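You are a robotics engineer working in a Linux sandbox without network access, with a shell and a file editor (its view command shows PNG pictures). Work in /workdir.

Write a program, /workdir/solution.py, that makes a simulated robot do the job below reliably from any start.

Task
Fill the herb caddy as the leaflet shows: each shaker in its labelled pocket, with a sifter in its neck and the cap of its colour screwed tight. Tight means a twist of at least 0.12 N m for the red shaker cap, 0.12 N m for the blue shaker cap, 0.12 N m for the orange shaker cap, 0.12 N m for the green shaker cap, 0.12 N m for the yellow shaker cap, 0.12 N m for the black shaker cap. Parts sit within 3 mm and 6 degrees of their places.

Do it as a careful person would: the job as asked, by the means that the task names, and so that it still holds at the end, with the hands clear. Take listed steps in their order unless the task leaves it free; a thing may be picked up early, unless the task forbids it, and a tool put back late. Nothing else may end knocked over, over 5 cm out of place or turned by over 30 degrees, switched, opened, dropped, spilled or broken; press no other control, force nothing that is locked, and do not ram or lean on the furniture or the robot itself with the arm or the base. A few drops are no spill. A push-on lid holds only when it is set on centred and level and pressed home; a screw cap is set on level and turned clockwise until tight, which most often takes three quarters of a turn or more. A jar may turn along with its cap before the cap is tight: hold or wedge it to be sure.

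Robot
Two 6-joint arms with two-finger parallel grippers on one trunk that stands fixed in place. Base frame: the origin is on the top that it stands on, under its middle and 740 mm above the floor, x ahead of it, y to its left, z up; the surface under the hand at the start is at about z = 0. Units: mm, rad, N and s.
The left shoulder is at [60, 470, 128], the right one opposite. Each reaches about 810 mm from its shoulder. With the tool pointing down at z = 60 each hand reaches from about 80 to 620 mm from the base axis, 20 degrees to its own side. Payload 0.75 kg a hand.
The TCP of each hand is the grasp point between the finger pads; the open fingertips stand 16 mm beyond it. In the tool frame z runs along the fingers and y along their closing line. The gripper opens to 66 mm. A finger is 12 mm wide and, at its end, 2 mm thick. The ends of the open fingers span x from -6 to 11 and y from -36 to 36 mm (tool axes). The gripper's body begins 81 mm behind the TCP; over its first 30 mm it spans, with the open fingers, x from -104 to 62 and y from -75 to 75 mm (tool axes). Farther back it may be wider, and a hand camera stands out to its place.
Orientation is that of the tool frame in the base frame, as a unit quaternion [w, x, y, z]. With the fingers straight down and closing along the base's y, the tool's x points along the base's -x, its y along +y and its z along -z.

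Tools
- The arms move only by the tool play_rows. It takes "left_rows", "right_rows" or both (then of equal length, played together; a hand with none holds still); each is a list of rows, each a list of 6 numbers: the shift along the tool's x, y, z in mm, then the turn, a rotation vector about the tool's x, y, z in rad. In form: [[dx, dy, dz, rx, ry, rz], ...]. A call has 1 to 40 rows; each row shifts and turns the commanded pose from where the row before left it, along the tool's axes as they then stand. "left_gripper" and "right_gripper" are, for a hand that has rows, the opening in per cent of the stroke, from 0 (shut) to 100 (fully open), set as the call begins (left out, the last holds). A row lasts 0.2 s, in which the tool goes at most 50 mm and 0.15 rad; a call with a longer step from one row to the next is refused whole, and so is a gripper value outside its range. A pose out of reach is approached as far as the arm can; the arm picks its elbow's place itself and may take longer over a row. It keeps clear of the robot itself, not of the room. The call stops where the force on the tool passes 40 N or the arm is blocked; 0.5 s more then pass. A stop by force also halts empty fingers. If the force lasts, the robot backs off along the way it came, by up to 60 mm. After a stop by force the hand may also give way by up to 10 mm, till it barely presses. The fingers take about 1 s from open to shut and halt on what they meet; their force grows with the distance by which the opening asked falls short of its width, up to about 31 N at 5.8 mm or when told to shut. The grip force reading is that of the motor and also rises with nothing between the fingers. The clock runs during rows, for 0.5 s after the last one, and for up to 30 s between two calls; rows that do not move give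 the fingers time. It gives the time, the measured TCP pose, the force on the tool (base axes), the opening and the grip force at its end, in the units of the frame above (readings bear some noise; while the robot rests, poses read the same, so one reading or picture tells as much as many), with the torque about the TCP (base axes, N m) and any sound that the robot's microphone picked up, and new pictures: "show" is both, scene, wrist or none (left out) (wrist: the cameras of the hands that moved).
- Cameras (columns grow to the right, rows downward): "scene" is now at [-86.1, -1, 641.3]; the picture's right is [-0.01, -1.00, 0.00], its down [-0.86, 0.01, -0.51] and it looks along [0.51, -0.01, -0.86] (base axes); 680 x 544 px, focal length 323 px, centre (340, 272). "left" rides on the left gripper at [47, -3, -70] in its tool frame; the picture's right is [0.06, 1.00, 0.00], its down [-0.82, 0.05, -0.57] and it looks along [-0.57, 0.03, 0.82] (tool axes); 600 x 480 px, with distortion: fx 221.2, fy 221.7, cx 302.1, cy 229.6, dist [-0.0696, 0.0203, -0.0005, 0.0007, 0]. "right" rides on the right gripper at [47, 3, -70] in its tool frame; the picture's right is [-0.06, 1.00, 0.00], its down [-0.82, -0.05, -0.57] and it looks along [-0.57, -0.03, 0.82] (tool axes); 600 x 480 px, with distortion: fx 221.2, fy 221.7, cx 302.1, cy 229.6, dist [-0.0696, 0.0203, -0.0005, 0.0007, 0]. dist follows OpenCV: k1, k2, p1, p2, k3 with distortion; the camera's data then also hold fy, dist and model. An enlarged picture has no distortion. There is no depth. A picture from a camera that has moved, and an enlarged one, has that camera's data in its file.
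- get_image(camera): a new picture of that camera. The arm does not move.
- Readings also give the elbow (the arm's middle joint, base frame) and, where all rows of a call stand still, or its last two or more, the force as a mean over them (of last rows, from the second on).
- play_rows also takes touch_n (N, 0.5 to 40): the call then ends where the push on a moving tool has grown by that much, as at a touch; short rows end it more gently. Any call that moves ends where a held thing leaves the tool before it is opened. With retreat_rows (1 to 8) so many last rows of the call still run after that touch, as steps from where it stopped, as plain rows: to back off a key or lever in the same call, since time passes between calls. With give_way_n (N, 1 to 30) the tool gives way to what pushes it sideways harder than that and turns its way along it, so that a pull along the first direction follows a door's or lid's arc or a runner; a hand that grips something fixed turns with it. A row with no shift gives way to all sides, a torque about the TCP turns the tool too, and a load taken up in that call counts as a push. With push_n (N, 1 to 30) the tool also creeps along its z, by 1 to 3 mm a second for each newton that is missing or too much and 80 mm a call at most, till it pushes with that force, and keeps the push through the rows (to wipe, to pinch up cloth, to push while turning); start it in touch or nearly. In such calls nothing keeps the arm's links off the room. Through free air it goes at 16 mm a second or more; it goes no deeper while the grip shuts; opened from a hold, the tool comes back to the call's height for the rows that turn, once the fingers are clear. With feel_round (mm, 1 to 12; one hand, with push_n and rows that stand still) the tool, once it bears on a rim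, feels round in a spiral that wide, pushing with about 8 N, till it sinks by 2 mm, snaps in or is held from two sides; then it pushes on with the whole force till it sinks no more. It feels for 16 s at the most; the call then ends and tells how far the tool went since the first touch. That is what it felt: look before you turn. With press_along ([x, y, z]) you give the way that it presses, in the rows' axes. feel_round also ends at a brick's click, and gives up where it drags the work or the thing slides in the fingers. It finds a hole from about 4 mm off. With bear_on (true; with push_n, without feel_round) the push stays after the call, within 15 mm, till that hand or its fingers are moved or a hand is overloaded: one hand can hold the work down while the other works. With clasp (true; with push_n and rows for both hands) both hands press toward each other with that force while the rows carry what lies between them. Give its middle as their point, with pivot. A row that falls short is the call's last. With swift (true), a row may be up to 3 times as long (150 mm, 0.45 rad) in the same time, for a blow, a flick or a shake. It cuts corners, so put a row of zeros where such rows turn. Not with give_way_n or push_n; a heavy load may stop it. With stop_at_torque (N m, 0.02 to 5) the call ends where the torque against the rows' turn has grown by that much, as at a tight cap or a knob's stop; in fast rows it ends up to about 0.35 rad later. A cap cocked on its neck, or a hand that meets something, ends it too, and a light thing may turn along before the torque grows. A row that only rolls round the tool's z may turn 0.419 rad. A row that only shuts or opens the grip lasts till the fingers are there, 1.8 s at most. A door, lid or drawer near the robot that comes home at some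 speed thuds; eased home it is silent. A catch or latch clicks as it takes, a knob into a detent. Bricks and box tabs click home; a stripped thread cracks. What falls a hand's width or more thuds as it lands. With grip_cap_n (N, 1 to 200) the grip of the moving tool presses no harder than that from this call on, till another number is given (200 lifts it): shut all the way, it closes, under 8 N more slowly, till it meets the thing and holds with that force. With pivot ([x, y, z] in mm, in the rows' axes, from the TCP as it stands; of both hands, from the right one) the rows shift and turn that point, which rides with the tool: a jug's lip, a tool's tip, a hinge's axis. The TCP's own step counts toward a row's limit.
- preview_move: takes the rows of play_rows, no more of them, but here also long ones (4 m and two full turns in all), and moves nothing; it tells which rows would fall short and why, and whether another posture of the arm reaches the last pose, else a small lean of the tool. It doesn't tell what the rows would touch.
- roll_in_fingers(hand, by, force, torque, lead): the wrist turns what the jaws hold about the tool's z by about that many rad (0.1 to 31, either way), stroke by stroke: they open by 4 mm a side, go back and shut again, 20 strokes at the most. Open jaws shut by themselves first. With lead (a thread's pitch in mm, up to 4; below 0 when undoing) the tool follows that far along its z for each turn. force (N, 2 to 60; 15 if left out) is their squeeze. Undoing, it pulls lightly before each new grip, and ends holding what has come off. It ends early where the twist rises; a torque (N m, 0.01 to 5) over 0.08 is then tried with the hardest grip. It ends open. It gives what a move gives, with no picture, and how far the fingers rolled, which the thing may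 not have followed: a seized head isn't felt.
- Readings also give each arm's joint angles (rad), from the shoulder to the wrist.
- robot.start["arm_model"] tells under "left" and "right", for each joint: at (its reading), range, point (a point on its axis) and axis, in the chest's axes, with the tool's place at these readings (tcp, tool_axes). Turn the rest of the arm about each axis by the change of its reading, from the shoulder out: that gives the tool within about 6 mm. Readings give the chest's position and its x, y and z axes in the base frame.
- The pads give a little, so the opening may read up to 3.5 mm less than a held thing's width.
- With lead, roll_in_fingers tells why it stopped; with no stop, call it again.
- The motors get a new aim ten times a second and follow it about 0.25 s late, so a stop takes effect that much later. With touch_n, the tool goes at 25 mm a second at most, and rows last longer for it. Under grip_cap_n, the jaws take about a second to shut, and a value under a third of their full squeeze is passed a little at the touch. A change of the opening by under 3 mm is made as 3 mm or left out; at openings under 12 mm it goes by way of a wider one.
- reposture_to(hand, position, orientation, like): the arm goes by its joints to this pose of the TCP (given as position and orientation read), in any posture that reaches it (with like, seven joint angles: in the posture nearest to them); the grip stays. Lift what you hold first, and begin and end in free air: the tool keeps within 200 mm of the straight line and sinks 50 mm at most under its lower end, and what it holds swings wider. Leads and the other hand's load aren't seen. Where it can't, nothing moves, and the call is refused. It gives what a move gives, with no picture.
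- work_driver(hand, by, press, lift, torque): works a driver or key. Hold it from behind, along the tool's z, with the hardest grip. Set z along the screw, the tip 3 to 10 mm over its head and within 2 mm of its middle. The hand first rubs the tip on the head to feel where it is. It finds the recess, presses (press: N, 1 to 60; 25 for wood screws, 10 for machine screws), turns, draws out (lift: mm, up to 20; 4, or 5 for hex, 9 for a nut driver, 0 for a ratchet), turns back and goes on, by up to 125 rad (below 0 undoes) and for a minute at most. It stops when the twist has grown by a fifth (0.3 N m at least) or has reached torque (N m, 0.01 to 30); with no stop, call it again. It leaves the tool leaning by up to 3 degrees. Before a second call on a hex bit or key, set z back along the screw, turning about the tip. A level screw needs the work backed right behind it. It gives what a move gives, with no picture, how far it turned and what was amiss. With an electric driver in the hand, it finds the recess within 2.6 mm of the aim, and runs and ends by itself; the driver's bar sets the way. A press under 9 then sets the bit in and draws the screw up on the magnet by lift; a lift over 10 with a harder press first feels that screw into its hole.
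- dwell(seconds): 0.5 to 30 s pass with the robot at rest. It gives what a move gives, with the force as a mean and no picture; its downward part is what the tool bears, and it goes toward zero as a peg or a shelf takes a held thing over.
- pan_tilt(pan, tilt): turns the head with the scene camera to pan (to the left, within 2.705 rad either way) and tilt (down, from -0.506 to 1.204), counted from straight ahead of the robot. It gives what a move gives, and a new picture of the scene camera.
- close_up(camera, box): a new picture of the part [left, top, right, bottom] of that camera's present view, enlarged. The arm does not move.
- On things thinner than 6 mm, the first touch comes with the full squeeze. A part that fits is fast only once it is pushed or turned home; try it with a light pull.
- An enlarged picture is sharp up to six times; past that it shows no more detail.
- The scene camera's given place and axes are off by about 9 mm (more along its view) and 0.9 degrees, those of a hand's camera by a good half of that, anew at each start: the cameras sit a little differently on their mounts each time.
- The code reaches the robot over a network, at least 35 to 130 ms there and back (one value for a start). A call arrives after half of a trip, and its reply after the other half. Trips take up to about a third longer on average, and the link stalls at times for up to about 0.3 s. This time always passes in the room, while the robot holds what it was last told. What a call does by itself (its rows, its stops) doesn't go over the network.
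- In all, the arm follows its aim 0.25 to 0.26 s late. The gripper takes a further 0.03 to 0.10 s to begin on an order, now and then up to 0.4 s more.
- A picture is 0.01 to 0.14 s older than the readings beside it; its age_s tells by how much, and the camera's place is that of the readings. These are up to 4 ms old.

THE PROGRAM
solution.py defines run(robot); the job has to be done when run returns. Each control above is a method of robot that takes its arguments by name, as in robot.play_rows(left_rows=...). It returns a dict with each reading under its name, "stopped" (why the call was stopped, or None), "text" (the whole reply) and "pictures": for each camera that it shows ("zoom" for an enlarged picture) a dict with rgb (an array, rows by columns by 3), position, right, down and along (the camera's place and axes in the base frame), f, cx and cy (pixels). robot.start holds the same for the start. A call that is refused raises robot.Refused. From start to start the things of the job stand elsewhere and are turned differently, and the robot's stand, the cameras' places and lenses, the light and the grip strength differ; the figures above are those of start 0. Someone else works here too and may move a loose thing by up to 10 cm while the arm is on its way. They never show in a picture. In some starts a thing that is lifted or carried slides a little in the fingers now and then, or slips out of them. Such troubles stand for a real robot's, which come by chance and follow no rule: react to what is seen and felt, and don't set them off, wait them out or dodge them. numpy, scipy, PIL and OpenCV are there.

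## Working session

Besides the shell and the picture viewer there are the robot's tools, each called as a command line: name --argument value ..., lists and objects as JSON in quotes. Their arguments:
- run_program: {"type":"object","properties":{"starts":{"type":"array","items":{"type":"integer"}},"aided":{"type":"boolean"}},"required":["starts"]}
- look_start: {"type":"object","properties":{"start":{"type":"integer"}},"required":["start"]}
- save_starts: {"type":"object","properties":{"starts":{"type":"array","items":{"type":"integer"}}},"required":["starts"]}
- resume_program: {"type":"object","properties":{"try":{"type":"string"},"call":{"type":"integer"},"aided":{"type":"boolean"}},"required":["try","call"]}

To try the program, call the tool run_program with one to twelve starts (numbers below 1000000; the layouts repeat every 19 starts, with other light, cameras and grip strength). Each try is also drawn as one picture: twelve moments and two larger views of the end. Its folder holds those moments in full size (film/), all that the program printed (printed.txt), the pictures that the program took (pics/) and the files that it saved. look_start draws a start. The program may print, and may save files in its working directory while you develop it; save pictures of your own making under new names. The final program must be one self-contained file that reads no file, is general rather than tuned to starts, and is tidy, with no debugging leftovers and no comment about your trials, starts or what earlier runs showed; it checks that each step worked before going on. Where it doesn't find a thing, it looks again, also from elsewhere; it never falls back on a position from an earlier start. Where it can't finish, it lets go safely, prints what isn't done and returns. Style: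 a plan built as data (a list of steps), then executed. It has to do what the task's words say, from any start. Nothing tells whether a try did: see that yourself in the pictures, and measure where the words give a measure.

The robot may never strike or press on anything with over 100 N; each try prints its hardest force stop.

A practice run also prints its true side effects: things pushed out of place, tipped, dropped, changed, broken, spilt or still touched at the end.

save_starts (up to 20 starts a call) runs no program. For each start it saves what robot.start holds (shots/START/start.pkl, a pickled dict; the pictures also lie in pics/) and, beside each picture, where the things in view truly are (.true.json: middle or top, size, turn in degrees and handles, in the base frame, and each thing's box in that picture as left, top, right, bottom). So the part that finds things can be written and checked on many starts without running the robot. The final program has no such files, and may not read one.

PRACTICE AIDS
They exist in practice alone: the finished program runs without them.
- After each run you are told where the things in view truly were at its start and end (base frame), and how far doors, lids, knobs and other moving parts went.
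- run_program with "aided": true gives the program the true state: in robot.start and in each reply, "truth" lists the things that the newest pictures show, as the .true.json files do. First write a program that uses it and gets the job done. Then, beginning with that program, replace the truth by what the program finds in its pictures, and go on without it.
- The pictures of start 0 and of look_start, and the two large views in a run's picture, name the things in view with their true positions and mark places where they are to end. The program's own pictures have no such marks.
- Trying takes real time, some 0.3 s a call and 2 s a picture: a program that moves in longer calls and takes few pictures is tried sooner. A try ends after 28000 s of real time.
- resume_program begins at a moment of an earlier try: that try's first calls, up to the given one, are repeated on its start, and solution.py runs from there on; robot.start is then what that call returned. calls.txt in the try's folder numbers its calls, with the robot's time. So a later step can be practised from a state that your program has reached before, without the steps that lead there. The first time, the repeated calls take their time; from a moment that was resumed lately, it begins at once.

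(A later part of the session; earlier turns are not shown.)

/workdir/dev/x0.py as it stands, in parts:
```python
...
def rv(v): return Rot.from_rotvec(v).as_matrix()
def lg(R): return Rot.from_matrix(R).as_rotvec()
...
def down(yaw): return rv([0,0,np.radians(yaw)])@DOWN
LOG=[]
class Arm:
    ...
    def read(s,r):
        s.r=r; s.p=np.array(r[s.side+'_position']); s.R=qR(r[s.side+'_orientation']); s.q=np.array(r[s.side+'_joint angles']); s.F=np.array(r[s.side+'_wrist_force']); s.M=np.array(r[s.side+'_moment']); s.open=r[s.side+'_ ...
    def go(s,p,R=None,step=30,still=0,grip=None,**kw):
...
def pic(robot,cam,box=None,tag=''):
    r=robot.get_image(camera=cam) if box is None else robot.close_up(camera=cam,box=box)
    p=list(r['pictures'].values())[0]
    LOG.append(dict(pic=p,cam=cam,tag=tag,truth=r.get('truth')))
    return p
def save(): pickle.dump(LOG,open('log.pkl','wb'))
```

View /workdir/pics/m.png

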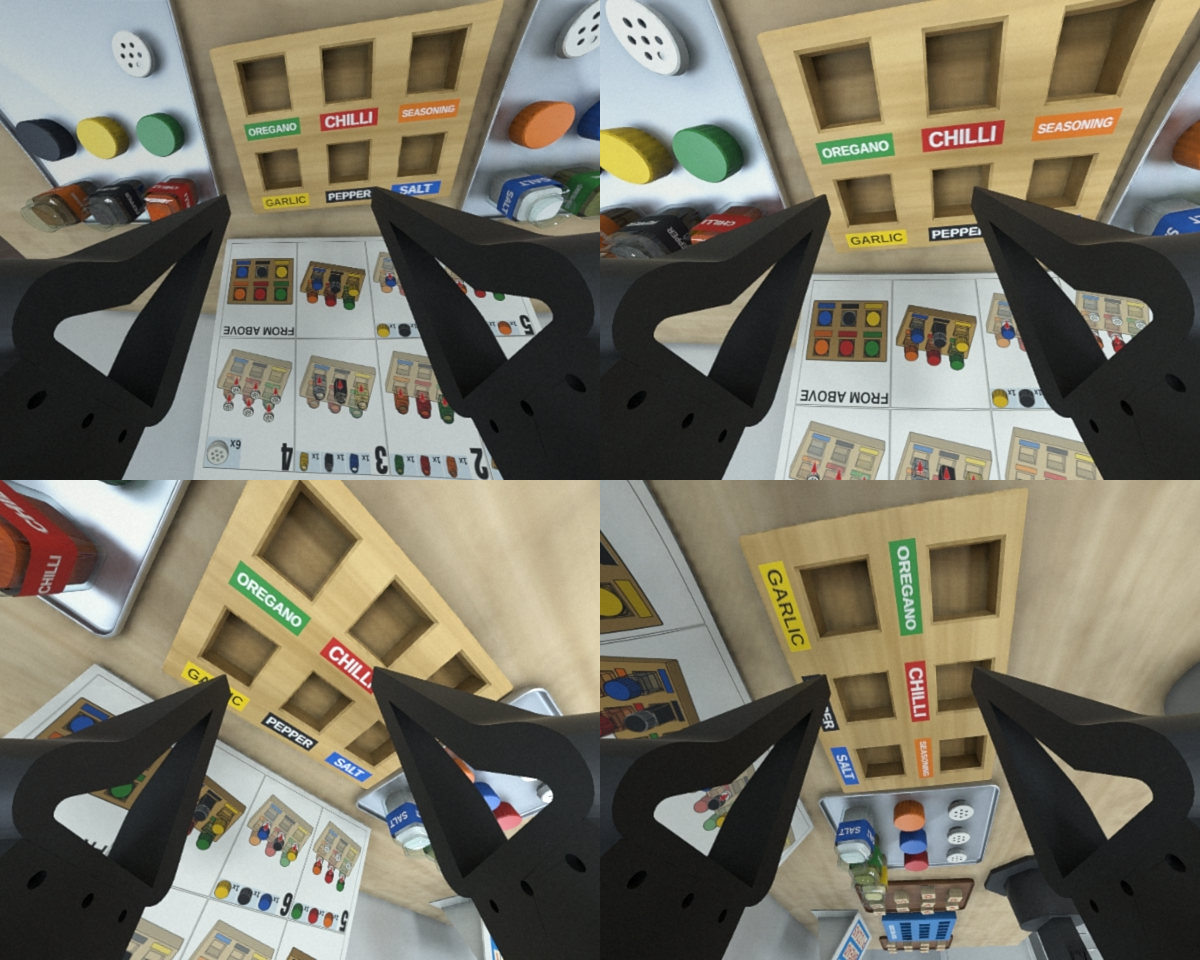

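```bash
cd /workdir; cat > dev/a2.py <<'EOF'
import sys; sys.path.insert(0,'dev')
from x0 import *
import json, cv2
from PIL import Image
def load(f):
    d=json.load(open(f[:-4]+'.json')); d['rgb']=np.array(Image.open(f).convert('RGB')); return d
p=load('runs/002_start2/pics/006_zoom.png')
Rc=np.array([p['right'],p['down'],p['along']]).T
S=5
u,v=np.meshgrid(np.arange(-130,130,1/S),np.arange(95,-95,-1/S))
a=np.radians(95+90)  # caddy x = reading direction
X=np.stack([330+u*np.cos(a)-v*np.sin(a),-21+u*np.sin(a)+v*np.cos(a),0*u+34],-1)
a=np.radians(95)
X=np.stack([330+u*np.cos(a)-v*np.sin(a),-21+u*np.sin(a)+v*np.cos(a),0*u+34],-1)
C=(X-np.array(p['position']))@Rc
U=(p['f']*C[...,0]/C[...,2]+p['cx']-.5).astype('f4');V=(p['f']*C[...,1]/C[...,2]+p['cy']-.5).astype('f4')
im=cv2.remap(p['rgb'],U,V,cv2.INTER_CUBIC)
for x in range(-120,121,20):
    cv2.line(im,((x+130)*S,0),((x+130)*S,12),(0,0,0),1); cv2.putText(im,str(x),((x+130)*S,24),0,.4,(0,0,0))
for y in range(-80,81,20):
    cv2.line(im,(0,(95-y)*S),(12,(95-y)*S),(0,0,0),1); cv2.putText(im,str(y),(14,(95-y)*S),0,.4,(0,0,0))
Image.fromarray(im).save('pics/m.png')
EOF
python3 dev/a2.py
```

```text
(no output)
```

View /workdir/pics/m.png

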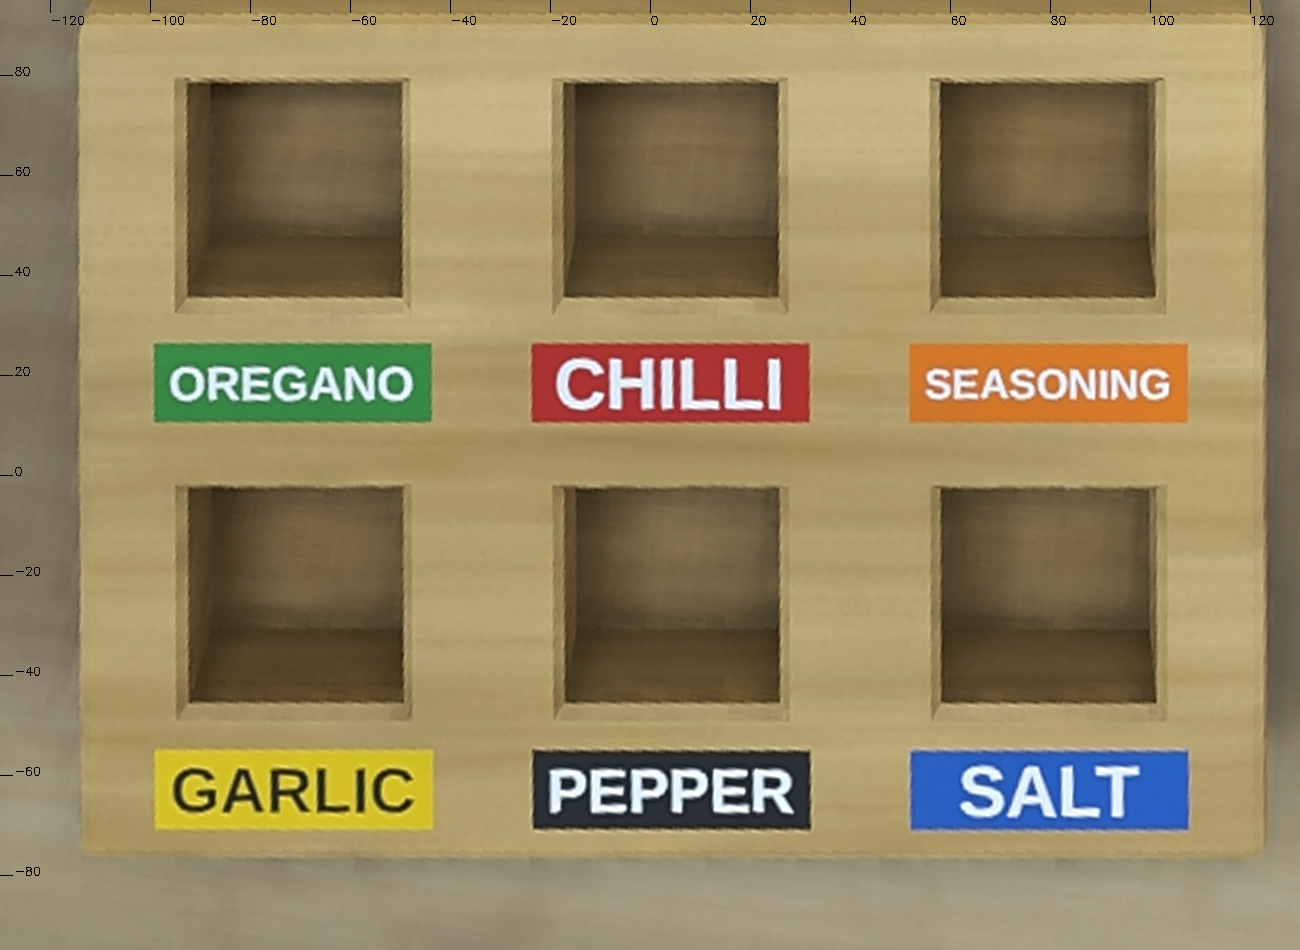

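```bash
cd /workdir; cat >> dev/x0.py <<'EOF'

def fk(m,q):
    R=np.eye(3); t=np.zeros(3); ax=[];pt=[]
    for i in (0,1,3,4,5,6):
        a=np.array(m['axis'][i]); p=np.array(m['point'][i]); a=a/np.linalg.norm(a)
        aw=R@a; pw=R@p+t; ax.append(aw); pt.append(pw)
        Ri=rv(aw*(q[i]-m['at'][i])); R=Ri@R; t=Ri@(t-pw)+pw
    P=R@np.array(m['tcp'])+t; T=R@np.array(m['tool_axes']).T
    J=np.array([np.r_[np.cross(a,P-p),a] for a,p in zip(ax,pt)]).T
    return P+[0,0,128],T,J
class Arm2(Arm):
    def __init__(s,robot,side):
        super().__init__(robot,side); s.cR=s.R.copy(); s.m=robot.start['arm_model'][side]
    def go(s,*a,**k):
        r=super().go(*a,**k)
        if r['stopped'] and 'measured one' in r['stopped']: s.cp=s.p.copy(); s.cR=s.R.copy()
        return r
    def dq(s):
        P,T,J=fk(s.m,s.q); return np.linalg.solve(J,np.r_[s.p-s.cp,lg(s.R@s.cR.T)])*1000
    def show(s,tag=''):
        print(tag,s.side[0],'t%.1f'%s.r['time'],'cmd',s.cp,'err',s.p-s.cp,'dq',np.round(s.dq(),1),'F',s.F,'o',s.open,s.r['stopped'] or '')
def snap(robot,A,box=None,tag=''):
    p=pic(robot,A.side,box,tag); LOG[-1].update(p=A.p,R=A.R,q=A.q,cp=A.cp.copy(),cR=A.cR.copy(),open=A.open); return p
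def truth(r,name): return [t for t in r['truth'] if name in t['name']]
EOF
cat dev/x0.py > solution.py; cat >> solution.py <<'EOF'
def run(robot):
    L=Arm2(robot,'left'); R=Arm2(robot,'right')
    LOG.append(dict(start=robot.start))
    c=np.array(truth(robot.start,'caddy')[0]['centre']); c[2]=0
    L.go([300,400,250],down(0)); R.go([300,-400,250],down(0))
    pic(robot,'scene')
    for A,sg in ((R,-1),(L,1)):
        A.go([300,sg*150,220],down(0))
        for p,y in [([0,60,200],0),([0,60,120],0),([0,60,120],45),([0,60,120],90),([0,60,120],135),([0,60,120],45),([0,60,120],-45),([0,60,120],-90),([-30,0,120],0),([-30,0,120],70),([40,90,120],0),([-60,90,90],30),([-90,30,160],0),([-120,-30,100],0),([0,160,140],90),([0,60,120],0),([0,60,80],0)]:
            A.go(c+[p[0],sg*p[1],p[2]],down(-sg*y)); A.show(); snap(robot,A)
        A.go([300,sg*150,200],down(0))
        A.go([300,sg*400,220],down(0))
        A.go(A.cp,grip=0,still=5); snap(robot,A); snap(robot,A,[250,160,350,240]);
    save()
EOF
```

```text
(no output)
```

run_program --starts '[0,1,9]' --aided true

```text
start 0: the program ran to its end; ended at 94 s after 83 calls; force stops 0; side effects: none; picture: runs/004_start0/film.png
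truly, at the start (base frame, mm): bamboo herb caddy middle [306.0, 25.0, 17.0], turned 19.0 degrees; garlic shaker middle [407.0, 371.0, 41.0], turned -95.0 degrees; white sifter middle [261.0, 371.0, 11.0], turned -90.0 degrees; oregano shaker middle [407.0, 299.0, 41.0], turned -86.0 degrees; white sifter middle [261.0, 299.0, 11.0], turned -90.0 degrees; salt shaker middle [407.0, 227.0, 41.0], turned -82.0 degrees; white sifter middle [261.0, 227.0, 11.0], turned -90.0 degrees; chilli shaker middle [394.0, -178.0, 41.0], turned -95.0 degrees; white sifter middle [248.0, -178.0, 11.0], turned -90.0 degrees; pepper shaker middle [394.0, -250.0, 41.0], turned -86.0 degrees; white sifter middle [172.0, -294.0, 7.0], turned 154.0 degrees; seasoning shaker middle [394.0, -322.0, 41.0], turned -82.0 degrees; white sifter middle [248.0, -322.0, 11.0], turned -90.0 degrees; red shaker cap middle [334.0, 371.0, 15.0], turned -90.0 degrees; blue shaker cap middle [334.0, 299.0, 15.0], turned -90.0 degrees; orange shaker cap middle [334.0, 227.0, 15.0], turned -90.0 degrees
truly, at the end (base frame, mm): bamboo herb caddy middle [306.0, 25.0, 17.0], turned 19.0 degrees; garlic shaker middle [407.0, 371.0, 41.0], turned -95.0 degrees; white sifter middle [261.0, 371.0, 11.0], turned -90.0 degrees; oregano shaker middle [407.0, 299.0, 41.0], turned -86.0 degrees; white sifter middle [261.0, 299.0, 11.0], turned -90.0 degrees; salt shaker middle [407.0, 227.0, 41.0], turned -82.0 degrees; white sifter middle [261.0, 227.0, 11.0], turned -90.0 degrees; chilli shaker middle [394.0, -178.0, 41.0], turned -95.0 degrees; white sifter middle [248.0, -178.0, 11.0], turned -90.0 degrees; pepper shaker middle [394.0, -250.0, 41.0], turned -86.0 degrees; white sifter middle [172.0,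 -294.0, 7.0], turned 154.0 degrees; seasoning shaker middle [394.0, -322.0, 41.0], turned -82.0 degrees; white sifter middle [248.0, -322.0, 11.0], turned -90.0 degrees; red shaker cap middle [334.0, 371.0, 15.0], turned -90.0 degrees; blue shaker cap middle [334.0, 299.0, 15.0], turned -90.0 degrees; orange shaker cap middle [334.0, 227.0, 15.0], turned -90.0 degrees
.8   1.9  -6.4 -10.1   3.3   0.9] F [ -3.6 -10.3  -2.5] o 65.9 
 r t35.6 cmd [186.  55. 100.] err [ 0.5 -0.5  0.5] dq [  2.6   5.8 -12.1 -10.2  14.1  -5. ] F [ -3.2 -11.5  -1.7] o 65.9 
 r t38.6 cmd [ 306. -135.  140.] err [ 2.4  1.  -5.3] dq [ -0.3  19.9 -10.4  -6.2   3.6   8.1] F [ 6.3  7.5 -0.4] o 65.9 
 r t41.7 cmd [306. -35. 120.] err [ 2.6 -0.4  1.1] dq [-1.7  1.4 -6.  -8.   2.4 -4.8] F [-4.7 -9.2 -3. ] o 65.9 
 r t42.7 cmd [306. -35.  80.] err [3.6 1.5 4.9] dq [ -2.1   1.  -18.4  -6.8   9.   -4.6] F [1.1 1.4 2.7] o 65.9 
 l t53.1 cmd [306.  85. 200.] err [-0.6  3.1  3.6] dq [ -5.5 -13.    7.7   6.6   2.5  -5.3] F [-4.2  6.6 -4.2] o 65.9 
 l t54.4 cmd [306.  85. 120.] err [-0.7 -1.1  6.6] dq [  0.5 -10.4  -6.2   4.9   5.4   1.6] F [ 0.1 -0.8  1.7] o 65.9 
 l t56.3 cmd [306.  85. 120.] err [-0.3 -0.1  3.8] dq [-0.7 -9.5  1.8  3.2 -1.9  1.8] F [ 0.1 -1.5  1.1] o 65.9 
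 l t58.1 cmd [306.  85. 120.] err [-0.1  0.6  3.7] dq [ -0.6 -10.2   3.3   0.2  -1.3   2.2] F [-1.7  2.4  1. ] o 65.9 
 l t60.0 cmd [306.  85. 120.] err [-0.2  0.7  3.6] dq [-0.9 -9.   1.8  1.   1.4  8.3] F [-3.   4.2  0.2] o 65.9 
 l t63.0 cmd [306.  85. 120.] err [-0.1  0.4  2.4] dq [ 0.5 -7.2  3.1 -1.8 -1.9 -1.4] F [ 0.4 -0.9  1.1] o 65.9 
 l t66.0 cmd [306.  85. 120.] err [-0.6  1.   1.3] dq [ 0.5 -7.8  7.7 -1.3 -4.2 -5.1] F [-0.3  0.1  0. ] o 65.9 
 l t67.9 cmd [306.  85. 120.] err [-0.7  0.9  1.4] dq [ 0.6 -7.5  6.9 -0.9 -3.3 -2. ] F [ 1.1 -0.1  0.8] o 65.9 
 l t70.9 cmd [276.  25. 120.] err [0.3 2.6 1.5] dq [ -2.5 -11.2  13.5  -0.9  -5.    5.7] F [-4.2  8.5 -2.6] o 65.9 
 l t73.3 cmd [276.  25. 120.] err [1.2 0.9 2.2] dq [-1.9 -2.8 -2.7 -2.7  4.8  4.8] F [-3.7  8.9 -2.4] o 65.9 
 l t75.8 cmd [346. 115. 120.] err [ 0.6  0.5 -6.4] dq [-3.  15.6 -2.4  2.9  2.2 -9.7] F [ 6.3 -8.5 -0.7] o 65.9 
 l t77.2 cmd [246. 115.  90.] err [ 1.3 -0.7 -3.8] dq [ -1.   17.2 -11.3  -2.4   8.4   6. ] F [ 4.2 -8.2 -1.5] o 65.9 
 l t78.6 cmd [216.  55. 160.] err [-2.6  2.   1.2] dq [  5.9 -14.2  17.   -4.3  -8.6   0.4] F [-1.4  8.2 -1.8] o 65.9 
 l t79.8 cmd [186.  -5. 100.] err [-0.6  0.1  3.4] dq [  3.3   0.1 -11.8  -5.5  16.4   4.3] F [-1.3  8.9 -1.3] o 65.9 
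 l t83.0 cmd [306. 185. 140.] err [ 1.7 -0.2 -3.9] dq [-4.2 10.   0.4  2.4 -6.6 -2.1] F [ 5.5 -5.6  0.5] o 65.9 
 l t86.0 cmd [306.  85. 120.] err [-0.9  1.6  1.3] dq [  1.1 -11.6  13.6  -3.   -8.6  -2.3] F [-4.7  7.7 -3.2] o 65.9 
 l t87.1 cmd [306.  85.  80.] err [ 0.  -0.4  7.3] dq [  1.8 -15.6  -0.6  -3.2   2.4   0.8] F [1.2 0.1 3.8] o 65.9

start 1: the program ran to its end; ended at 93 s after 83 calls; force stops 0; side effects: none; picture: runs/004_start1/film.png
truly, at the start (base frame, mm): bamboo herb caddy middle [362.0, 15.0, 17.0], turned -90.0 degrees; garlic shaker middle [400.0, 388.0, 41.0], turned -94.0 degrees; white sifter middle [254.0, 387.0, 11.0], turned -89.0 degrees; oregano shaker middle [400.0, 316.0, 41.0], turned -85.0 degrees; white sifter middle [254.0, 315.0, 11.0], turned -89.0 degrees; salt shaker middle [401.0, 244.0, 41.0], turned -81.0 degrees; white sifter middle [255.0, 243.0, 11.0], turned -89.0 degrees; chilli shaker middle [394.0, -178.0, 41.0], turned -95.0 degrees; white sifter middle [248.0, -178.0, 11.0], turned -90.0 degrees; pepper shaker middle [394.0, -250.0, 41.0], turned -86.0 degrees; white sifter middle [263.0, -292.0, 11.0], turned -21.0 degrees; seasoning shaker middle [394.0, -322.0, 41.0], turned -82.0 degrees; white sifter middle [172.0, -279.0, 7.0], turned -27.0 degrees; red shaker cap middle [327.0, 388.0, 15.0], turned -89.0 degrees; blue shaker cap middle [327.0, 316.0, 15.0], turned -89.0 degrees; orange shaker cap middle [328.0, 244.0, 15.0], turned -89.0 degrees
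truly, at the end (base frame, mm): bamboo herb caddy middle [362.0, 15.0, 17.0], turned -90.0 degrees; garlic shaker middle [400.0, 388.0, 41.0], turned -94.0 degrees; white sifter middle [254.0, 387.0, 11.0], turned -89.0 degrees; oregano shaker middle [400.0, 316.0, 41.0], turned -85.0 degrees; white sifter middle [254.0, 315.0, 11.0], turned -89.0 degrees; salt shaker middle [401.0, 244.0, 41.0], turned -81.0 degrees; white sifter middle [255.0, 243.0, 11.0], turned -89.0 degrees; chilli shaker middle [394.0, -178.0, 41.0], turned -95.0 degrees; white sifter middle [248.0, -178.0, 11.0], turned -90.0 degrees; pepper shaker middle [394.0, -250.0, 41.0], turned -86.0 degrees; white sifter middle [263.0, -292.0, 11.0], turned -21.0 degrees; seasoning shaker middle [394.0, -322.0, 41.0], turned -82.0 degrees; white sifter middle [172.0, -279.0, 7.0], turned -27.0 degrees; red shaker cap middle [327.0, 388.0, 15.0], turned -89.0 degrees; blue shaker cap middle [327.0, 316.0, 15.0], turned -89.0 degrees; orange shaker cap middle [328.0, 244.0, 15.0], turned -89.0 degrees
3] o 66.0 
 r t33.8 cmd [272. -15. 160.] err [ 0.1 -2.  -1.6] dq [ 1.3 -5.2 14.  -8.  -5.9 -2.6] F [ -5.1 -10.8  -3. ] o 66.0 
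 r t35.0 cmd [242.  45. 100.] err [-0.2 -3.2 -0.7] dq [ 1.5 -3.6  9.1 -8.5  6.4 -2.2] F [ -4.3 -12.9  -1.1] o 66.0 
 r t38.0 cmd [ 362. -145.  140.] err [ 3.2  1.9 -5.9] dq [ -0.8  25.7 -19.1  -3.5   7.5   2.7] F [6.9 8.2 0.6] o 66.0 
 r t41.0 cmd [362. -45. 120.] err [ 2.2 -2.1 -0.8] dq [-4.4  2.7 -2.  -3.5  4.2 -6.2] F [-7.5 -9.6 -2.8] o 66.0 
 r t42.0 cmd [362. -45.  80.] err [ 2.4 -0.2  4.3] dq [ -2.3   1.5 -17.3  -4.5  15.    2.4] F [0.9 1.7 3.8] o 66.0 
 l t52.6 cmd [362.  75. 200.] err [-3.1 -0.4  3.3] dq [ 5.2 -9.6  4.9  0.8  0.3  7.3] F [-6.2  7.5 -4. ] o 66.0 
 l t53.8 cmd [362.  75. 120.] err [-1.8 -1.4  5.9] dq [ 4.3 -6.  -9.7  0.8 11.4  8.2] F [ 1.1 -1.8  2.5] o 66.0 
 l t55.6 cmd [362.  75. 120.] err [-0.5 -0.6  3.6] dq [ 0.3 -6.1 -1.9  3.2  1.5  7.6] F [0.  0.1 1.6] o 66.0 
 l t57.4 cmd [362.  75. 120.] err [-0.9 -0.5  3.4] dq [ 0.7 -5.7 -1.9  3.4  3.1  3.1] F [-1.9  2.9  0.8] o 66.0 
 l t59.2 cmd [362.  75. 120.] err [ 0.  -0.8  3.1] dq [ 0.2 -5.1 -1.9  2.1 -0.7  3. ] F [-2.1  0.3  1. ] o 66.0 
 l t62.2 cmd [362.  75. 120.] err [-0.9 -0.4  2.2] dq [ 0.6 -7.   4.3  3.2 -3.7 -9.2] F [0.7 0.7 1.1] o 66.0 
 l t65.2 cmd [362.  75. 120.] err [-0.8 -0.3  2.1] dq [ 0.5 -4.6  0.6  3.   0.6 -3.9] F [-2.9  3.9 -0.2] o 66.0 
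 l t67.0 cmd [362.  75. 120.] err [-0.8 -0.4  2.1] dq [ 0.4 -5.2  1.6  3.5 -0.9 -8.6] F [-3.   3.3 -1.5] o 66.0 
 l t70.0 cmd [332.  15. 120.] err [0.1 0.4 3.6] dq [-1.6 -2.5 -7.7  2.7  9.4  6.4] F [-5.1  9.1 -1.7] o 66.0 
 l t72.4 cmd [332.  15. 120.] err [0.8 0.1 3.4] dq [-0.8 -2.3 -7.3 -1.6  5.9  5.6] F [1.  0.5 1. ] o 66.0 
 l t75.0 cmd [402. 105. 120.] err [-0.8 -0.1 -7.2] dq [ 0.6 14.3  0.2  1.9  1.  -5.7] F [-0.3  0.9 -2.9] o 66.0 
 l t76.4 cmd [302. 105.  90.] err [ 0.2 -1.8 -4. ] dq [  1.   18.6 -14.9   2.1  10.5   3.8] F [ 5.6 -7.9 -0.7] o 66.0 
 l t77.8 cmd [272.  45. 160.] err [-0.6  0.4  2.9] dq [ 2.6 -6.4  0.5 -4.5  1.5 -1.1] F [-4.1  7.2 -2.2] o 66.0 
 l t79.0 cmd [242. -15. 100.] err [-0.3  2.2  3.3] dq [ 1.8 -9.4  5.2 -7.1  5.8  2.7] F [-3.3  8.6 -0.4] o 66.0 
 l t82.0 cmd [362. 175. 140.] err [ 1.8 -1.5 -4.8] dq [-2.3 15.2 -5.7  4.  -3.5  3.9] F [ 5.9 -5.6 -1. ] o 66.0 
 l t85.0 cmd [362.  75. 120.] err [-0.4  1.4  2.3] dq [-1.4 -9.8  8.5  0.9 -3.1 -3.5] F [-5.4  6.7 -0.9] o 66.0 
 l t86.0 cmd [362.  75.  80.] err [ 1.1 -1.2  6.1] dq [-0.7 -9.8 -4.2  1.  -0.5 -2.9] F [0.1 0.2 2.8] o 66.0

start 9: the program ran to its end; ended at 94 s after 83 calls; force stops 0; side effects: none; picture: runs/004_start9/film.png
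truly, at the start (base frame, mm): bamboo herb caddy middle [323.0, -7.0, 17.0], turned 180.0 degrees; garlic shaker middle [405.0, 384.0, 41.0], turned -95.0 degrees; white sifter middle [259.0, 385.0, 11.0], turned -90.0 degrees; oregano shaker middle [405.0, 312.0, 41.0], turned -86.0 degrees; white sifter middle [259.0, 313.0, 11.0], turned -90.0 degrees; salt shaker middle [405.0, 240.0, 41.0], turned -82.0 degrees; white sifter middle [259.0, 241.0, 11.0], turned -90.0 degrees; chilli shaker middle [394.0, -178.0, 41.0], turned -95.0 degrees; white sifter middle [248.0, -178.0, 11.0], turned -90.0 degrees; pepper shaker middle [394.0, -250.0, 41.0], turned -86.0 degrees; white sifter middle [255.0, -313.0, 11.0], turned -167.0 degrees; seasoning shaker middle [394.0, -322.0, 41.0], turned -82.0 degrees; white sifter middle [97.0, -298.0, 7.0], turned 28.0 degrees; red shaker cap middle [332.0, 385.0, 15.0], turned -90.0 degrees; blue shaker cap middle [332.0, 313.0, 15.0], turned -90.0 degrees; orange shaker cap middle [332.0, 241.0, 15.0], turned -90.0 degrees
truly, at the end (base frame, mm): bamboo herb caddy middle [323.0, -7.0, 17.0], turned 180.0 degrees; garlic shaker middle [405.0, 384.0, 41.0], turned -95.0 degrees; white sifter middle [259.0, 385.0, 11.0], turned -90.0 degrees; oregano shaker middle [405.0, 312.0, 41.0], turned -86.0 degrees; white sifter middle [259.0, 313.0, 11.0], turned -90.0 degrees; salt shaker middle [405.0, 240.0, 41.0], turned -82.0 degrees; white sifter middle [259.0, 241.0, 11.0], turned -90.0 degrees; chilli shaker middle [394.0, -178.0, 41.0], turned -95.0 degrees; white sifter middle [248.0, -178.0, 11.0], turned -90.0 degrees; pepper shaker middle [394.0, -250.0, 41.0], turned -86.0 degrees; white sifter middle [255.0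, -313.0, 11.0], turned -167.0 degrees; seasoning shaker middle [394.0, -322.0, 41.0], turned -82.0 degrees; white sifter middle [97.0, -298.0, 7.0], turned 28.0 degrees; red shaker cap middle [332.0, 385.0, 15.0], turned -90.0 degrees; blue shaker cap middle [332.0, 313.0, 15.0], turned -90.0 degrees; orange shaker cap middle [332.0, 241.0, 15.0], turned -90.0 degrees
3 cmd [233. -37. 160.] err [ 0.9 -2.3 -1.4] dq [ 0.5 -4.3 11.4 -9.7 -4.5 -0.6] F [-4.2 -8.2 -3.1] o 66.0 
 r t35.5 cmd [203.  23. 100.] err [ 1.1 -2.6 -3.6] dq [  1.    2.5   8.  -11.7   0.8   0.9] F [-3.5 -9.4 -1.5] o 66.0 
 r t38.6 cmd [ 323. -167.  140.] err [ 3.   2.1 -6.3] dq [-0.5 21.9 -9.  -3.5 -4.7  6.1] F [5.4 5.1 0.2] o 66.0 
 r t41.6 cmd [323. -67. 120.] err [-0.4 -1.5  0.9] dq [ 1.5 -7.   8.4 -6.2 -2.9  4.6] F [-5.8 -8.4 -3.3] o 66.0 
 r t42.6 cmd [323. -67.  80.] err [0.9 0.8 6.2] dq [ 1.5 -9.1 -6.3 -5.4  4.9  4.9] F [0.7 0.7 3.1] o 66.0 
 l t53.0 cmd [323.  53. 200.] err [-1.6  2.7  2.6] dq [ -0.6 -14.7  15.4   1.1  -2.4   1.5] F [-6.   9.  -3.7] o 66.0 
 l t54.3 cmd [323.  53. 120.] err [-1.2  0.9  5.6] dq [  0.7 -14.9   5.8   0.9   0.2   2.6] F [ 0.1 -1.1  2.4] o 66.0 
 l t56.1 cmd [323.  53. 120.] err [-0.8 -0.1  2.1] dq [ 0.4 -7.5  5.4  2.6 -4.6  1.4] F [ 0.5  0.6 -0.2] o 66.0 
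 l t57.9 cmd [323.  53. 120.] err [-0.6  0.9  2.1] dq [-0.6 -7.   4.6  1.5  0.1 -2.2] F [-3.   5.1 -1.1] o 66.0 
 l t59.9 cmd [323.  53. 120.] err [0.  1.  2.1] dq [ 0.4 -6.3  3.4 -3.6  0.3  4. ] F [-2.3  1.1  1.7] o 66.0 
 l t62.9 cmd [323.  53. 120.] err [0.3 0.6 1.9] dq [ 0.2 -6.1  3.7 -3.5 -2.5 -2.4] F [-1.6  2.2 -0.6] o 66.0 
 l t65.9 cmd [323.  53. 120.] err [0.1 0.8 1.9] dq [ 0.4 -5.4  2.6 -3.6  0.2 -3. ] F [-0.3  2.1  0.4] o 66.0 
 l t67.8 cmd [323.  53. 120.] err [0.  0.7 1.8] dq [ 0.4 -5.8  3.6 -2.9 -1.2 -2. ] F [-1.7  2.8 -0.2] o 66.0 
 l t70.9 cmd [293.  -7. 120.] err [-0.3  0.5  2.6] dq [ 0.8 -3.9 -1.7 -1.8  4.8  6.8] F [-5.7 10.4 -2.1] o 66.0 
 l t73.3 cmd [293.  -7. 120.] err [-0.1  0.   2.1] dq [ 0.9 -3.8 -0.2 -1.9  0.6  0.1] F [-4.7  9.8 -3. ] o 66.0 
 l t75.7 cmd [363.  83. 120.] err [-0.4 -2.  -6.2] dq [ 3.2 16.3 -6.3 -0.2 -0.1  1.2] F [ 5.4 -6.8 -1.1] o 66.0 
 l t77.4 cmd [263.  83.  90.] err [-1.  -0.5 -4.7] dq [ 2.9 13.4 -4.1 -0.8  3.5  4.8] F [  5.5 -10.6  -0.5] o 66.0 
 l t78.8 cmd [233.  23. 160.] err [-2.9  2.3  2.4] dq [  5.4 -18.7  21.6  -3.5 -10.7   3.7] F [-2.8  8.5 -2.9] o 66.0 
 l t80.0 cmd [203. -37. 100.] err [-3.8  2.4  3.4] dq [  8.6 -12.3  10.3  -7.4   6.3   5.3] F [-2.4 10.6 -1. ] o 66.0 
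 l t83.0 cmd [323. 153. 140.] err [ 1.4 -0.7 -3.3] dq [-2.  13.7 -8.1  1.   4.4  3.5] F [ 5.5 -7.4  0.3] o 66.0 
 l t86.1 cmd [323.  53. 120.] err [-0.6  2.6  2.2] dq [ -2.2 -12.   12.4   1.1  -2.1  -2.4] F [-5.1  9.2 -2. ] o 66.0 
 l t87.1 cmd [323.  53.  80.] err [ 1.  -0.7  7.3] dq [-0.6 -9.4 -9.  -0.8  8.5  1.6] F [-0.1 -0.9  2.6] o 66.0
```

```bash
cd /workdir; cat > dev/v0.py <<'EOF'
import sys; sys.path.insert(0,'dev')
from x0 import *
import cv2, json
from PIL import Image
class View:
    def __init__(s,pic):
        s.rgb=np.asarray(pic['rgb']); s.img=s.rgb.astype('f4'); s.h,s.w=s.img.shape[:2]
        s.f=np.array([pic['f'],pic.get('fy',pic['f'])]); s.c=np.array([pic['cx'],pic['cy']])-0.5
        s.dist=np.array(pic['dist'],float) if pic.get('dist') is not None else None
        U,_,Vt=np.linalg.svd(np.array([pic['right'],pic['down'],pic['along']],float).T); s.R=U@Vt; s.p=np.array(pic['position'],float)
    def pix(s,C):
        z=np.maximum(C[...,2:],1e-3); xy=C[...,:2]/z
        if s.dist is not None:
            k1,k2,p1,p2,k3=s.dist; x,y=xy[...,0],xy[...,1]; r2=np.minimum(x*x+y*y,4.5); k=1+r2*(k1+r2*(k2+r2*k3))
            xy=np.stack([x*k+2*p1*x*y+p2*(r2+2*x*x),y*k+p1*(r2+2*y*y)+2*p2*x*y],-1)
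        return xy*s.f+s.c
    def project(s,X): return s.pix((X-s.p)@s.R)
    def sample(s,uv,img=None):
        img=s.img if img is None else img
        sh=uv.shape[:-1]; m=np.clip(uv,-10,4000).reshape(-1,2).astype('f4'); n=len(m); pad=(-n)%512
        m=np.vstack([m,np.zeros((pad,2),'f4')]).reshape(-1,512,2)
        o=cv2.remap(img,m,None,cv2.INTER_LINEAR,borderMode=cv2.BORDER_CONSTANT)
        return o.reshape((-1,)+img.shape[2:])[:n].reshape(sh+img.shape[2:])
    def inside(s,uv,m=2): return (uv[...,0]>m)&(uv[...,1]>m)&(uv[...,0]<s.w-1-m)&(uv[...,1]<s.h-1-m)
def chroma(c):
    l=np.log(np.asarray(c,float)+8); return np.stack([l[...,0]-l[...,1],l[...,2]-l[...,1],np.log(np.mean(c,-1)+8)],-1)
POCK={'green':(-76,48),'red':(0,48),'orange':(76,48),'yellow':(-76,-34),'black':(0,-34),'blue':(76,-34)}
def cls(c):
    hsv=cv2.cvtColor((np.asarray(c,'f4')/255).reshape(1,-1,3),cv2.COLOR_RGB2HSV)[0]; h,s,v=hsv.T
    def band(h0,w): return np.clip(1.5-np.abs((h-h0+180)%360-180)/w,0,1)
    sat=lambda a: np.clip((s-a)/0.15,0,1)
    out={'red':band(357,12)*sat(.4),'orange':band(24,7)*sat(.55),'yellow':band(53,7)*sat(.55),'green':band(130,30)*sat(.3),'blue':band(220,18)*sat(.45),'black':np.clip((.38-v)/.1,0,1)*(1-sat(.4))*np.clip((v-.1)/.05,0,1),'wood':band(40,10)*sat(.15)*(1-sat(.6))*np.clip((v-.35)/.1,0,1)}
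    return {k:x.reshape(np.shape(c)[:-1]) for k,x in out.items()}
def label_edges():
    P=[];N=[];K=[]
    for k,(x,y) in POCK.items():
        for t in np.arange(-26,26.1,4):
            for sg in (-1,1): P.append([x+t,y-38+8*sg,34]); N.append([0,sg,0]); K.append(k)
        for t in np.arange(-6,6.1,2):
            for sg in (-1,1): P.append([x+28*sg,y-38+t,34]); N.append([sg,0,0]); K.append(k)
    return np.array(P,float),np.array(N,float),np.array(K)
def fit_caddy(v,R,t,coarse=40):
    "R,t: caddy in camera frame"
    P,N,K=label_edges(); T=np.cross([0,0,1],N)
    maps=cls(v.img)
    if coarse:
        uv=v.pix((P-N*1.5)@R.T+t); best=[]
        sh=np.stack(np.meshgrid(np.arange(-coarse,coarse+1,2),np.arange(-coarse,coarse+1,2)),-1).reshape(-1,2)
        sc=sum(v.sample(uv[K==k][None]+sh[:,None],cv2.GaussianBlur(maps[k].astype('f4'),(0,0),2)).sum(1) for k in POCK if k!='black')
        d=sh[sc.argmax()]/v.f; dR=rv([-d[1],d[0],0]); R=dR@R; t=dR@t
    for r in (10,6,4,3,2,2):
        C=P@R.T+t; uv=v.pix(C); tg=v.pix(C+T@R.T*.1)-uv; n=np.stack([tg[:,1],-tg[:,0]],1); n/=np.linalg.norm(n,axis=1)[:,None]
        n*=np.sign(np.sum(n*(v.pix(C+N@R.T*.1)-uv),1))[:,None]
        s=np.arange(-r-2,r+2.01,.5); q=uv[:,None]+s[None,:,None]*n[:,None]; prof=v.sample(q)
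        ins=np.zeros(q.shape[:2])
        for k in POCK: ins[K==k]=v.sample(q[K==k],maps[k].astype('f4'))
        out=v.sample(q,maps['wood'].astype('f4'))
        g=np.linalg.norm(prof[:,2:]-prof[:,:-2],axis=2)
        sc=g[:,3:-3]*ins[:,1:-7]*out[:,7:-1]*(g[:,3:-3]>=g[:,2:-4])*(g[:,3:-3]>=g[:,4:-2]); i=sc.argmax(1); a=np.arange(len(P))
        w3=np.stack([g[a,i+3+j] for j in (-2,-1,0,1,2)],1)**2
        off=s[i+4]+.5*(w3@np.arange(-2,3))/(w3.sum(1)+1e-6); ok=(sc[a,i]>10)&v.inside(uv)
        tgt=uv+off[:,None]*n
        for it in range(4):
            C=P@R.T+t; u0=v.pix(C); res=np.sum((tgt-u0)*n,1)
            J=np.stack([np.sum((v.pix(C+d)-u0)*n,1)/.01 for d in [np.eye(3)[j]*.01 for j in range(3)]+[np.cross(np.eye(3)[j],C)*.0001 for j in range(3)]],1)
            sig=max(.3,1.5*np.median(np.abs(res[ok]))); w=ok/(1+(res/sig/2)**2)**2
            H=J.T@(J*w[:,None]); x=np.linalg.solve(H+1e-4*np.eye(6),J.T@(w*res)); dR=rv(x[3:]*.01); R=dR@R; t=dR@t+x[:3]
    return R,t,dict(n=int((w>.5).sum()),rms=np.sqrt(np.sum(w*res**2)/w.sum()),tgt=tgt[w>.3],res=res,w=w,N=N,K=K)
EOF
cat > dev/a3.py <<'EOF'
import sys; sys.path.insert(0,'dev')
from v0 import *
out={}
for s in (0,1,9):
    LOG=pickle.load(open(f'runs/004_start{s}/log.pkl','rb')); st=LOG[0]['start']
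    cad=truth(st,'caddy')[0]; Rw=rv([0,0,np.radians(cad['yaw'])]); tw=np.array([*cad['centre'][:2],0])
    out[s]=[]
    for e in LOG:
        if 'q' not in e or e['open']<10: continue
        v=View(e['pic'])
        try: R,t,info=fit_caddy(v,v.R.T@Rw,v.R.T@(tw-v.p))
        except Exception as x: print(x); continue
        Rc=Rw@R.T; pc=tw-Rc@t
        dR=Rc@v.R.T; tcp=pc+dR@(e['p']-v.p)
        out[s].append(dict(side=e['cam'],q=e['q'],p=e['p'],R=e['R'],Rc=Rc,pc=pc,vR=v.R,vp=v.p,n=info['n'],cp=e['cp'],cR=e['cR']))
        az=np.arctan2(e['p'][1]-(470 if e['cam']=='left' else -470),e['p'][0]-60); A=rv([0,0,az])
        if s==0 or len(out[s])%4==0: print(s,e['cam'][0],e['p'].round(),'q7 %.1f'%e['q'][6],'n',info['n'],'rms %.2f'%info['rms'],'rot(rad,tan,z)',np.degrees(lg(dR))@A,'dtcp',((tcp-e['p'])@A).round(1))
pickle.dump(out,open('dev/cal.pkl','wb'))
EOF
python3 dev/a3.py
```

```text
0 r [307. -37. 200.] q7 1.0 n 160 rms 0.22 rot(rad,tan,z) [-1.22  0.02  1.34] dtcp [-2.9 -1.  -1.8]
0 r [309. -35. 124.] q7 1.1 n 167 rms 0.26 rot(rad,tan,z) [-1.12  0.17  1.57] dtcp [-1.7 -1.2 -1.4]
0 r [308. -35. 121.] q7 0.3 n 180 rms 0.24 rot(rad,tan,z) [-1.59  0.32  1.56] dtcp [-0.2 -0.8 -1.6]
0 r [308. -35. 121.] q7 -0.5 n 171 rms 0.21 rot(rad,tan,z) [-1.84 -0.15  1.53] dtcp [ 0.1  0.4 -1.9]
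0 r [307. -36. 121.] q7 -1.3 n 173 rms 0.24 rot(rad,tan,z) [-1.63 -0.43  1.58] dtcp [ 0.1  1.5 -1.9]
0 r [307. -35. 121.] q7 0.3 n 172 rms 0.21 rot(rad,tan,z) [-1.54  0.26  1.57] dtcp [-0.3 -0.9 -1.8]
0 r [307. -35. 120.] q7 1.8 n 169 rms 0.24 rot(rad,tan,z) [-0.7   0.1   1.57] dtcp [-2.8 -0.6 -1.7]
0 r [307. -35. 120.] q7 2.6 n 172 rms 0.26 rot(rad,tan,z) [-0.59 -0.19  1.6 ] dtcp [-2.9  0.8 -1.7]
0 r [277.  25. 120.] q7 1.2 n 180 rms 0.22 rot(rad,tan,z) [-1.11  0.39  1.48] dtcp [-1.3 -0.9 -1.8]
0 r [278.  25. 119.] q7 -0.1 n 177 rms 0.25 rot(rad,tan,z) [-1.66  0.04  1.48] dtcp [ 0.4 -0.4 -1.9]
0 r [348. -63. 110.] q7 0.9 n 135 rms 0.25 rot(rad,tan,z) [-1.31  0.44  1.64] dtcp [-1.7 -1.5 -1.7]
0 r [247. -62.  81.] q7 0.6 n 149 rms 0.22 rot(rad,tan,z) [-1.37  0.38  1.78] dtcp [ 0.1 -0.7 -1.6]
0 r [215.  -4. 161.] q7 1.2 n 179 rms 0.20 rot(rad,tan,z) [-1.02  0.32  1.51] dtcp [-1.1 -0.4 -2. ]
0 r [186.  54. 100.] q7 1.3 n 116 rms 0.19 rot(rad,tan,z) [-0.95  0.55  1.42] dtcp [-0.2 -0.3 -1.9]
0 r [ 308. -134.  135.] q7 -0.6 n 115 rms 0.17 rot(rad,tan,z) [-1.79 -0.26  1.58] dtcp [-0.3  0.8 -1.4]
0 r [309. -35. 121.] q7 1.1 n 131 rms 0.22 rot(rad,tan,z) [-1.16  0.22  1.62] dtcp [-1.7 -1.5 -1.8]
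0 r [310. -34.  85.] q7 1.1 n 136 rms 0.23 rot(rad,tan,z) [-1.18  0.27  1.69] dtcp [-1.3 -1.2 -1.5]
0 l [305.  88. 204.] q7 1.0 n 200 rms 0.18 rot(rad,tan,z) [ 2.69  0.11 -5.06] dtcp [ 5.2  0.9 -4.9]
0 l [305.  84. 127.] q7 1.0 n 175 rms 0.18 rot(rad,tan,z) [ 2.64  0.19 -5.62] dtcp [ 5.4  1.3 -4.3]
0 l [306.  85. 124.] q7 0.2 n 170 rms 0.18 rot(rad,tan,z) [ 2.9  -0.14 -5.66] dtcp [ 6.8  1.2 -4.5]
0 l [306.  86. 124.] q7 -0.6 n 170 rms 0.19 rot(rad,tan,z) [ 2.98 -0.68 -5.62] dtcp [ 7.9  0.2 -4.8]
0 l [306.  86. 124.] q7 -1.3 n 197 rms 0.18 rot(rad,tan,z) [ 2.59 -1.   -5.66] dtcp [ 7.8 -1.1 -4.6]
0 l [306.  85. 122.] q7 0.2 n 166 rms 0.17 rot(rad,tan,z) [ 2.89 -0.12 -5.66] dtcp [ 6.9  1.2 -4.6]
0 l [305.  86. 121.] q7 1.8 n 132 rms 0.20 rot(rad,tan,z) [ 2.13  0.24 -5.62] dtcp [ 4.3  0.3 -4.7]
0 l [305.  86. 121.] q7 2.6 n 97 rms 0.16 rot(rad,tan,z) [ 2.78  6.21 -5.77] dtcp [13.7 -3.  -0.5]
0 l [276.  28. 122.] q7 1.1 n 218 rms 0.18 rot(rad,tan,z) [ 2.51  0.36 -5.44] dtcp [ 5.1  1.1 -4.8]
0 l [277.  26. 122.] q7 -0.1 n 194 rms 0.18 rot(rad,tan,z) [ 2.99 -0.29 -5.48] dtcp [ 7.3  0.8 -4.8]
0 l [347. 116. 114.] q7 0.9 n 117 rms 0.17 rot(rad,tan,z) [ 2.59  0.13 -5.67] dtcp [ 5.8  0.9 -4.5]
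0 l [247. 114.  86.] q7 0.6 n 125 rms 0.16 rot(rad,tan,z) [ 2.55  0.09 -6.13] dtcp [ 5.8  2.6 -4.4]
0 l [213.  57. 161.] q7 1.2 n 191 rms 0.17 rot(rad,tan,z) [ 2.47  0.41 -5.44] dtcp [ 5.2  2.2 -4.6]
0 l [185.  -5. 103.] q7 1.3 n 213 rms 0.18 rot(rad,tan,z) [ 2.3   0.45 -5.57] dtcp [ 4.4  1.5 -5. ]
0 l [308. 185. 136.] q7 -0.7 n 118 rms 0.16 rot(rad,tan,z) [ 2.75 -1.   -5.77] dtcp [ 7.6  0.6 -4.8]
0 l [305.  87. 121.] q7 1.0 n 169 rms 0.18 rot(rad,tan,z) [ 2.58  0.18 -5.66] dtcp [ 5.1  1.3 -4.6]
0 l [306.  85.  87.] q7 1.0 n 143 rms 0.19 rot(rad,tan,z) [ 2.51  0.22 -5.87] dtcp [ 5.3  1.2 -4.6]
1 r [363. -45. 110.] q7 -0.6 n 166 rms 0.22 rot(rad,tan,z) [ 3.17 -0.32  2.79] dtcp [-2.5  1.3 -0.2]
1 r [363. -46. 111.] q7 2.5 n 94 rms 0.22 rot(rad,tan,z) [ 2.75 -1.36  3.02] dtcp [-5.7  6.7 -0.1]
1 r [304. -76.  82.] q7 0.5 n 120 rms 0.22 rot(rad,tan,z) [ 3.55 -0.57  2.05] dtcp [-5.3  2.7  0.3]
1 r [364. -47. 119.] q7 0.9 n 179 rms 0.22 rot(rad,tan,z) [ 3.35 -1.11  3.46] dtcp [-7.2  2.4 -0.3]
1 l [362.  74. 124.] q7 0.1 n 156 rms 0.22 rot(rad,tan,z) [-0.24  0.33  1.87] dtcp [-8.2 -1.3  0.4]
1 l [361.  75. 122.] q7 1.7 n 123 rms 0.21 rot(rad,tan,z) [-0.37  0.02  1.71] dtcp [-3.3 -8.2  0.4]
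1 l [401. 105. 113.] q7 0.8 n 94 rms 0.14 rot(rad,tan,z) [ 1.78 -1.45  1.82] dtcp [-9.  -8.1  1.8]
1 l [364. 174. 135.] q7 -0.8 n 108 rms 0.17 rot(rad,tan,z) [0.19 0.16 2.05] dtcp [-5.2  3.1  1. ]
9 r [325. -67. 121.] q7 -0.6 n 103 rms 0.17 rot(rad,tan,z) [-1.63  0.2   1.58] dtcp [ 1.2  0.6 -8.6]
9 r [324. -67. 119.] q7 2.6 n 123 rms 0.17 rot(rad,tan,z) [-1.5  -0.02  1.62] dtcp [ 5.4 -1.  -7.6]
9 r [263. -96.  85.] q7 0.6 n 122 rms 0.18 rot(rad,tan,z) [-1.05  0.17  1.73] dtcp [ 3.4  0.9 -8. ]
9 r [323. -68. 121.] q7 1.0 n 159 rms 0.16 rot(rad,tan,z) [-1.12  0.21  1.56] dtcp [ 3.6  1.2 -8.2]
9 l [322.  53. 122.] q7 0.2 n 194 rms 0.19 rot(rad,tan,z) [ 4.44  0.38 -3.22] dtcp [-3.4  2.8  1.3]
9 l [323.  54. 122.] q7 1.8 n 192 rms 0.22 rot(rad,tan,z) [ 4.12 -0.35 -3.42] dtcp [-1.3 -5.3  0.5]
9 l [363.  81. 114.] q7 0.9 n 134 rms 0.19 rot(rad,tan,z) [ 4.13  0.12 -3.49] dtcp [-4.9 -1.4  1.5]
9 l [324. 152. 137.] q7 -0.7 n 87 rms 0.20 rot(rad,tan,z) [ 4.8   0.21 -3.46] dtcp [0. 7. 3.]
```

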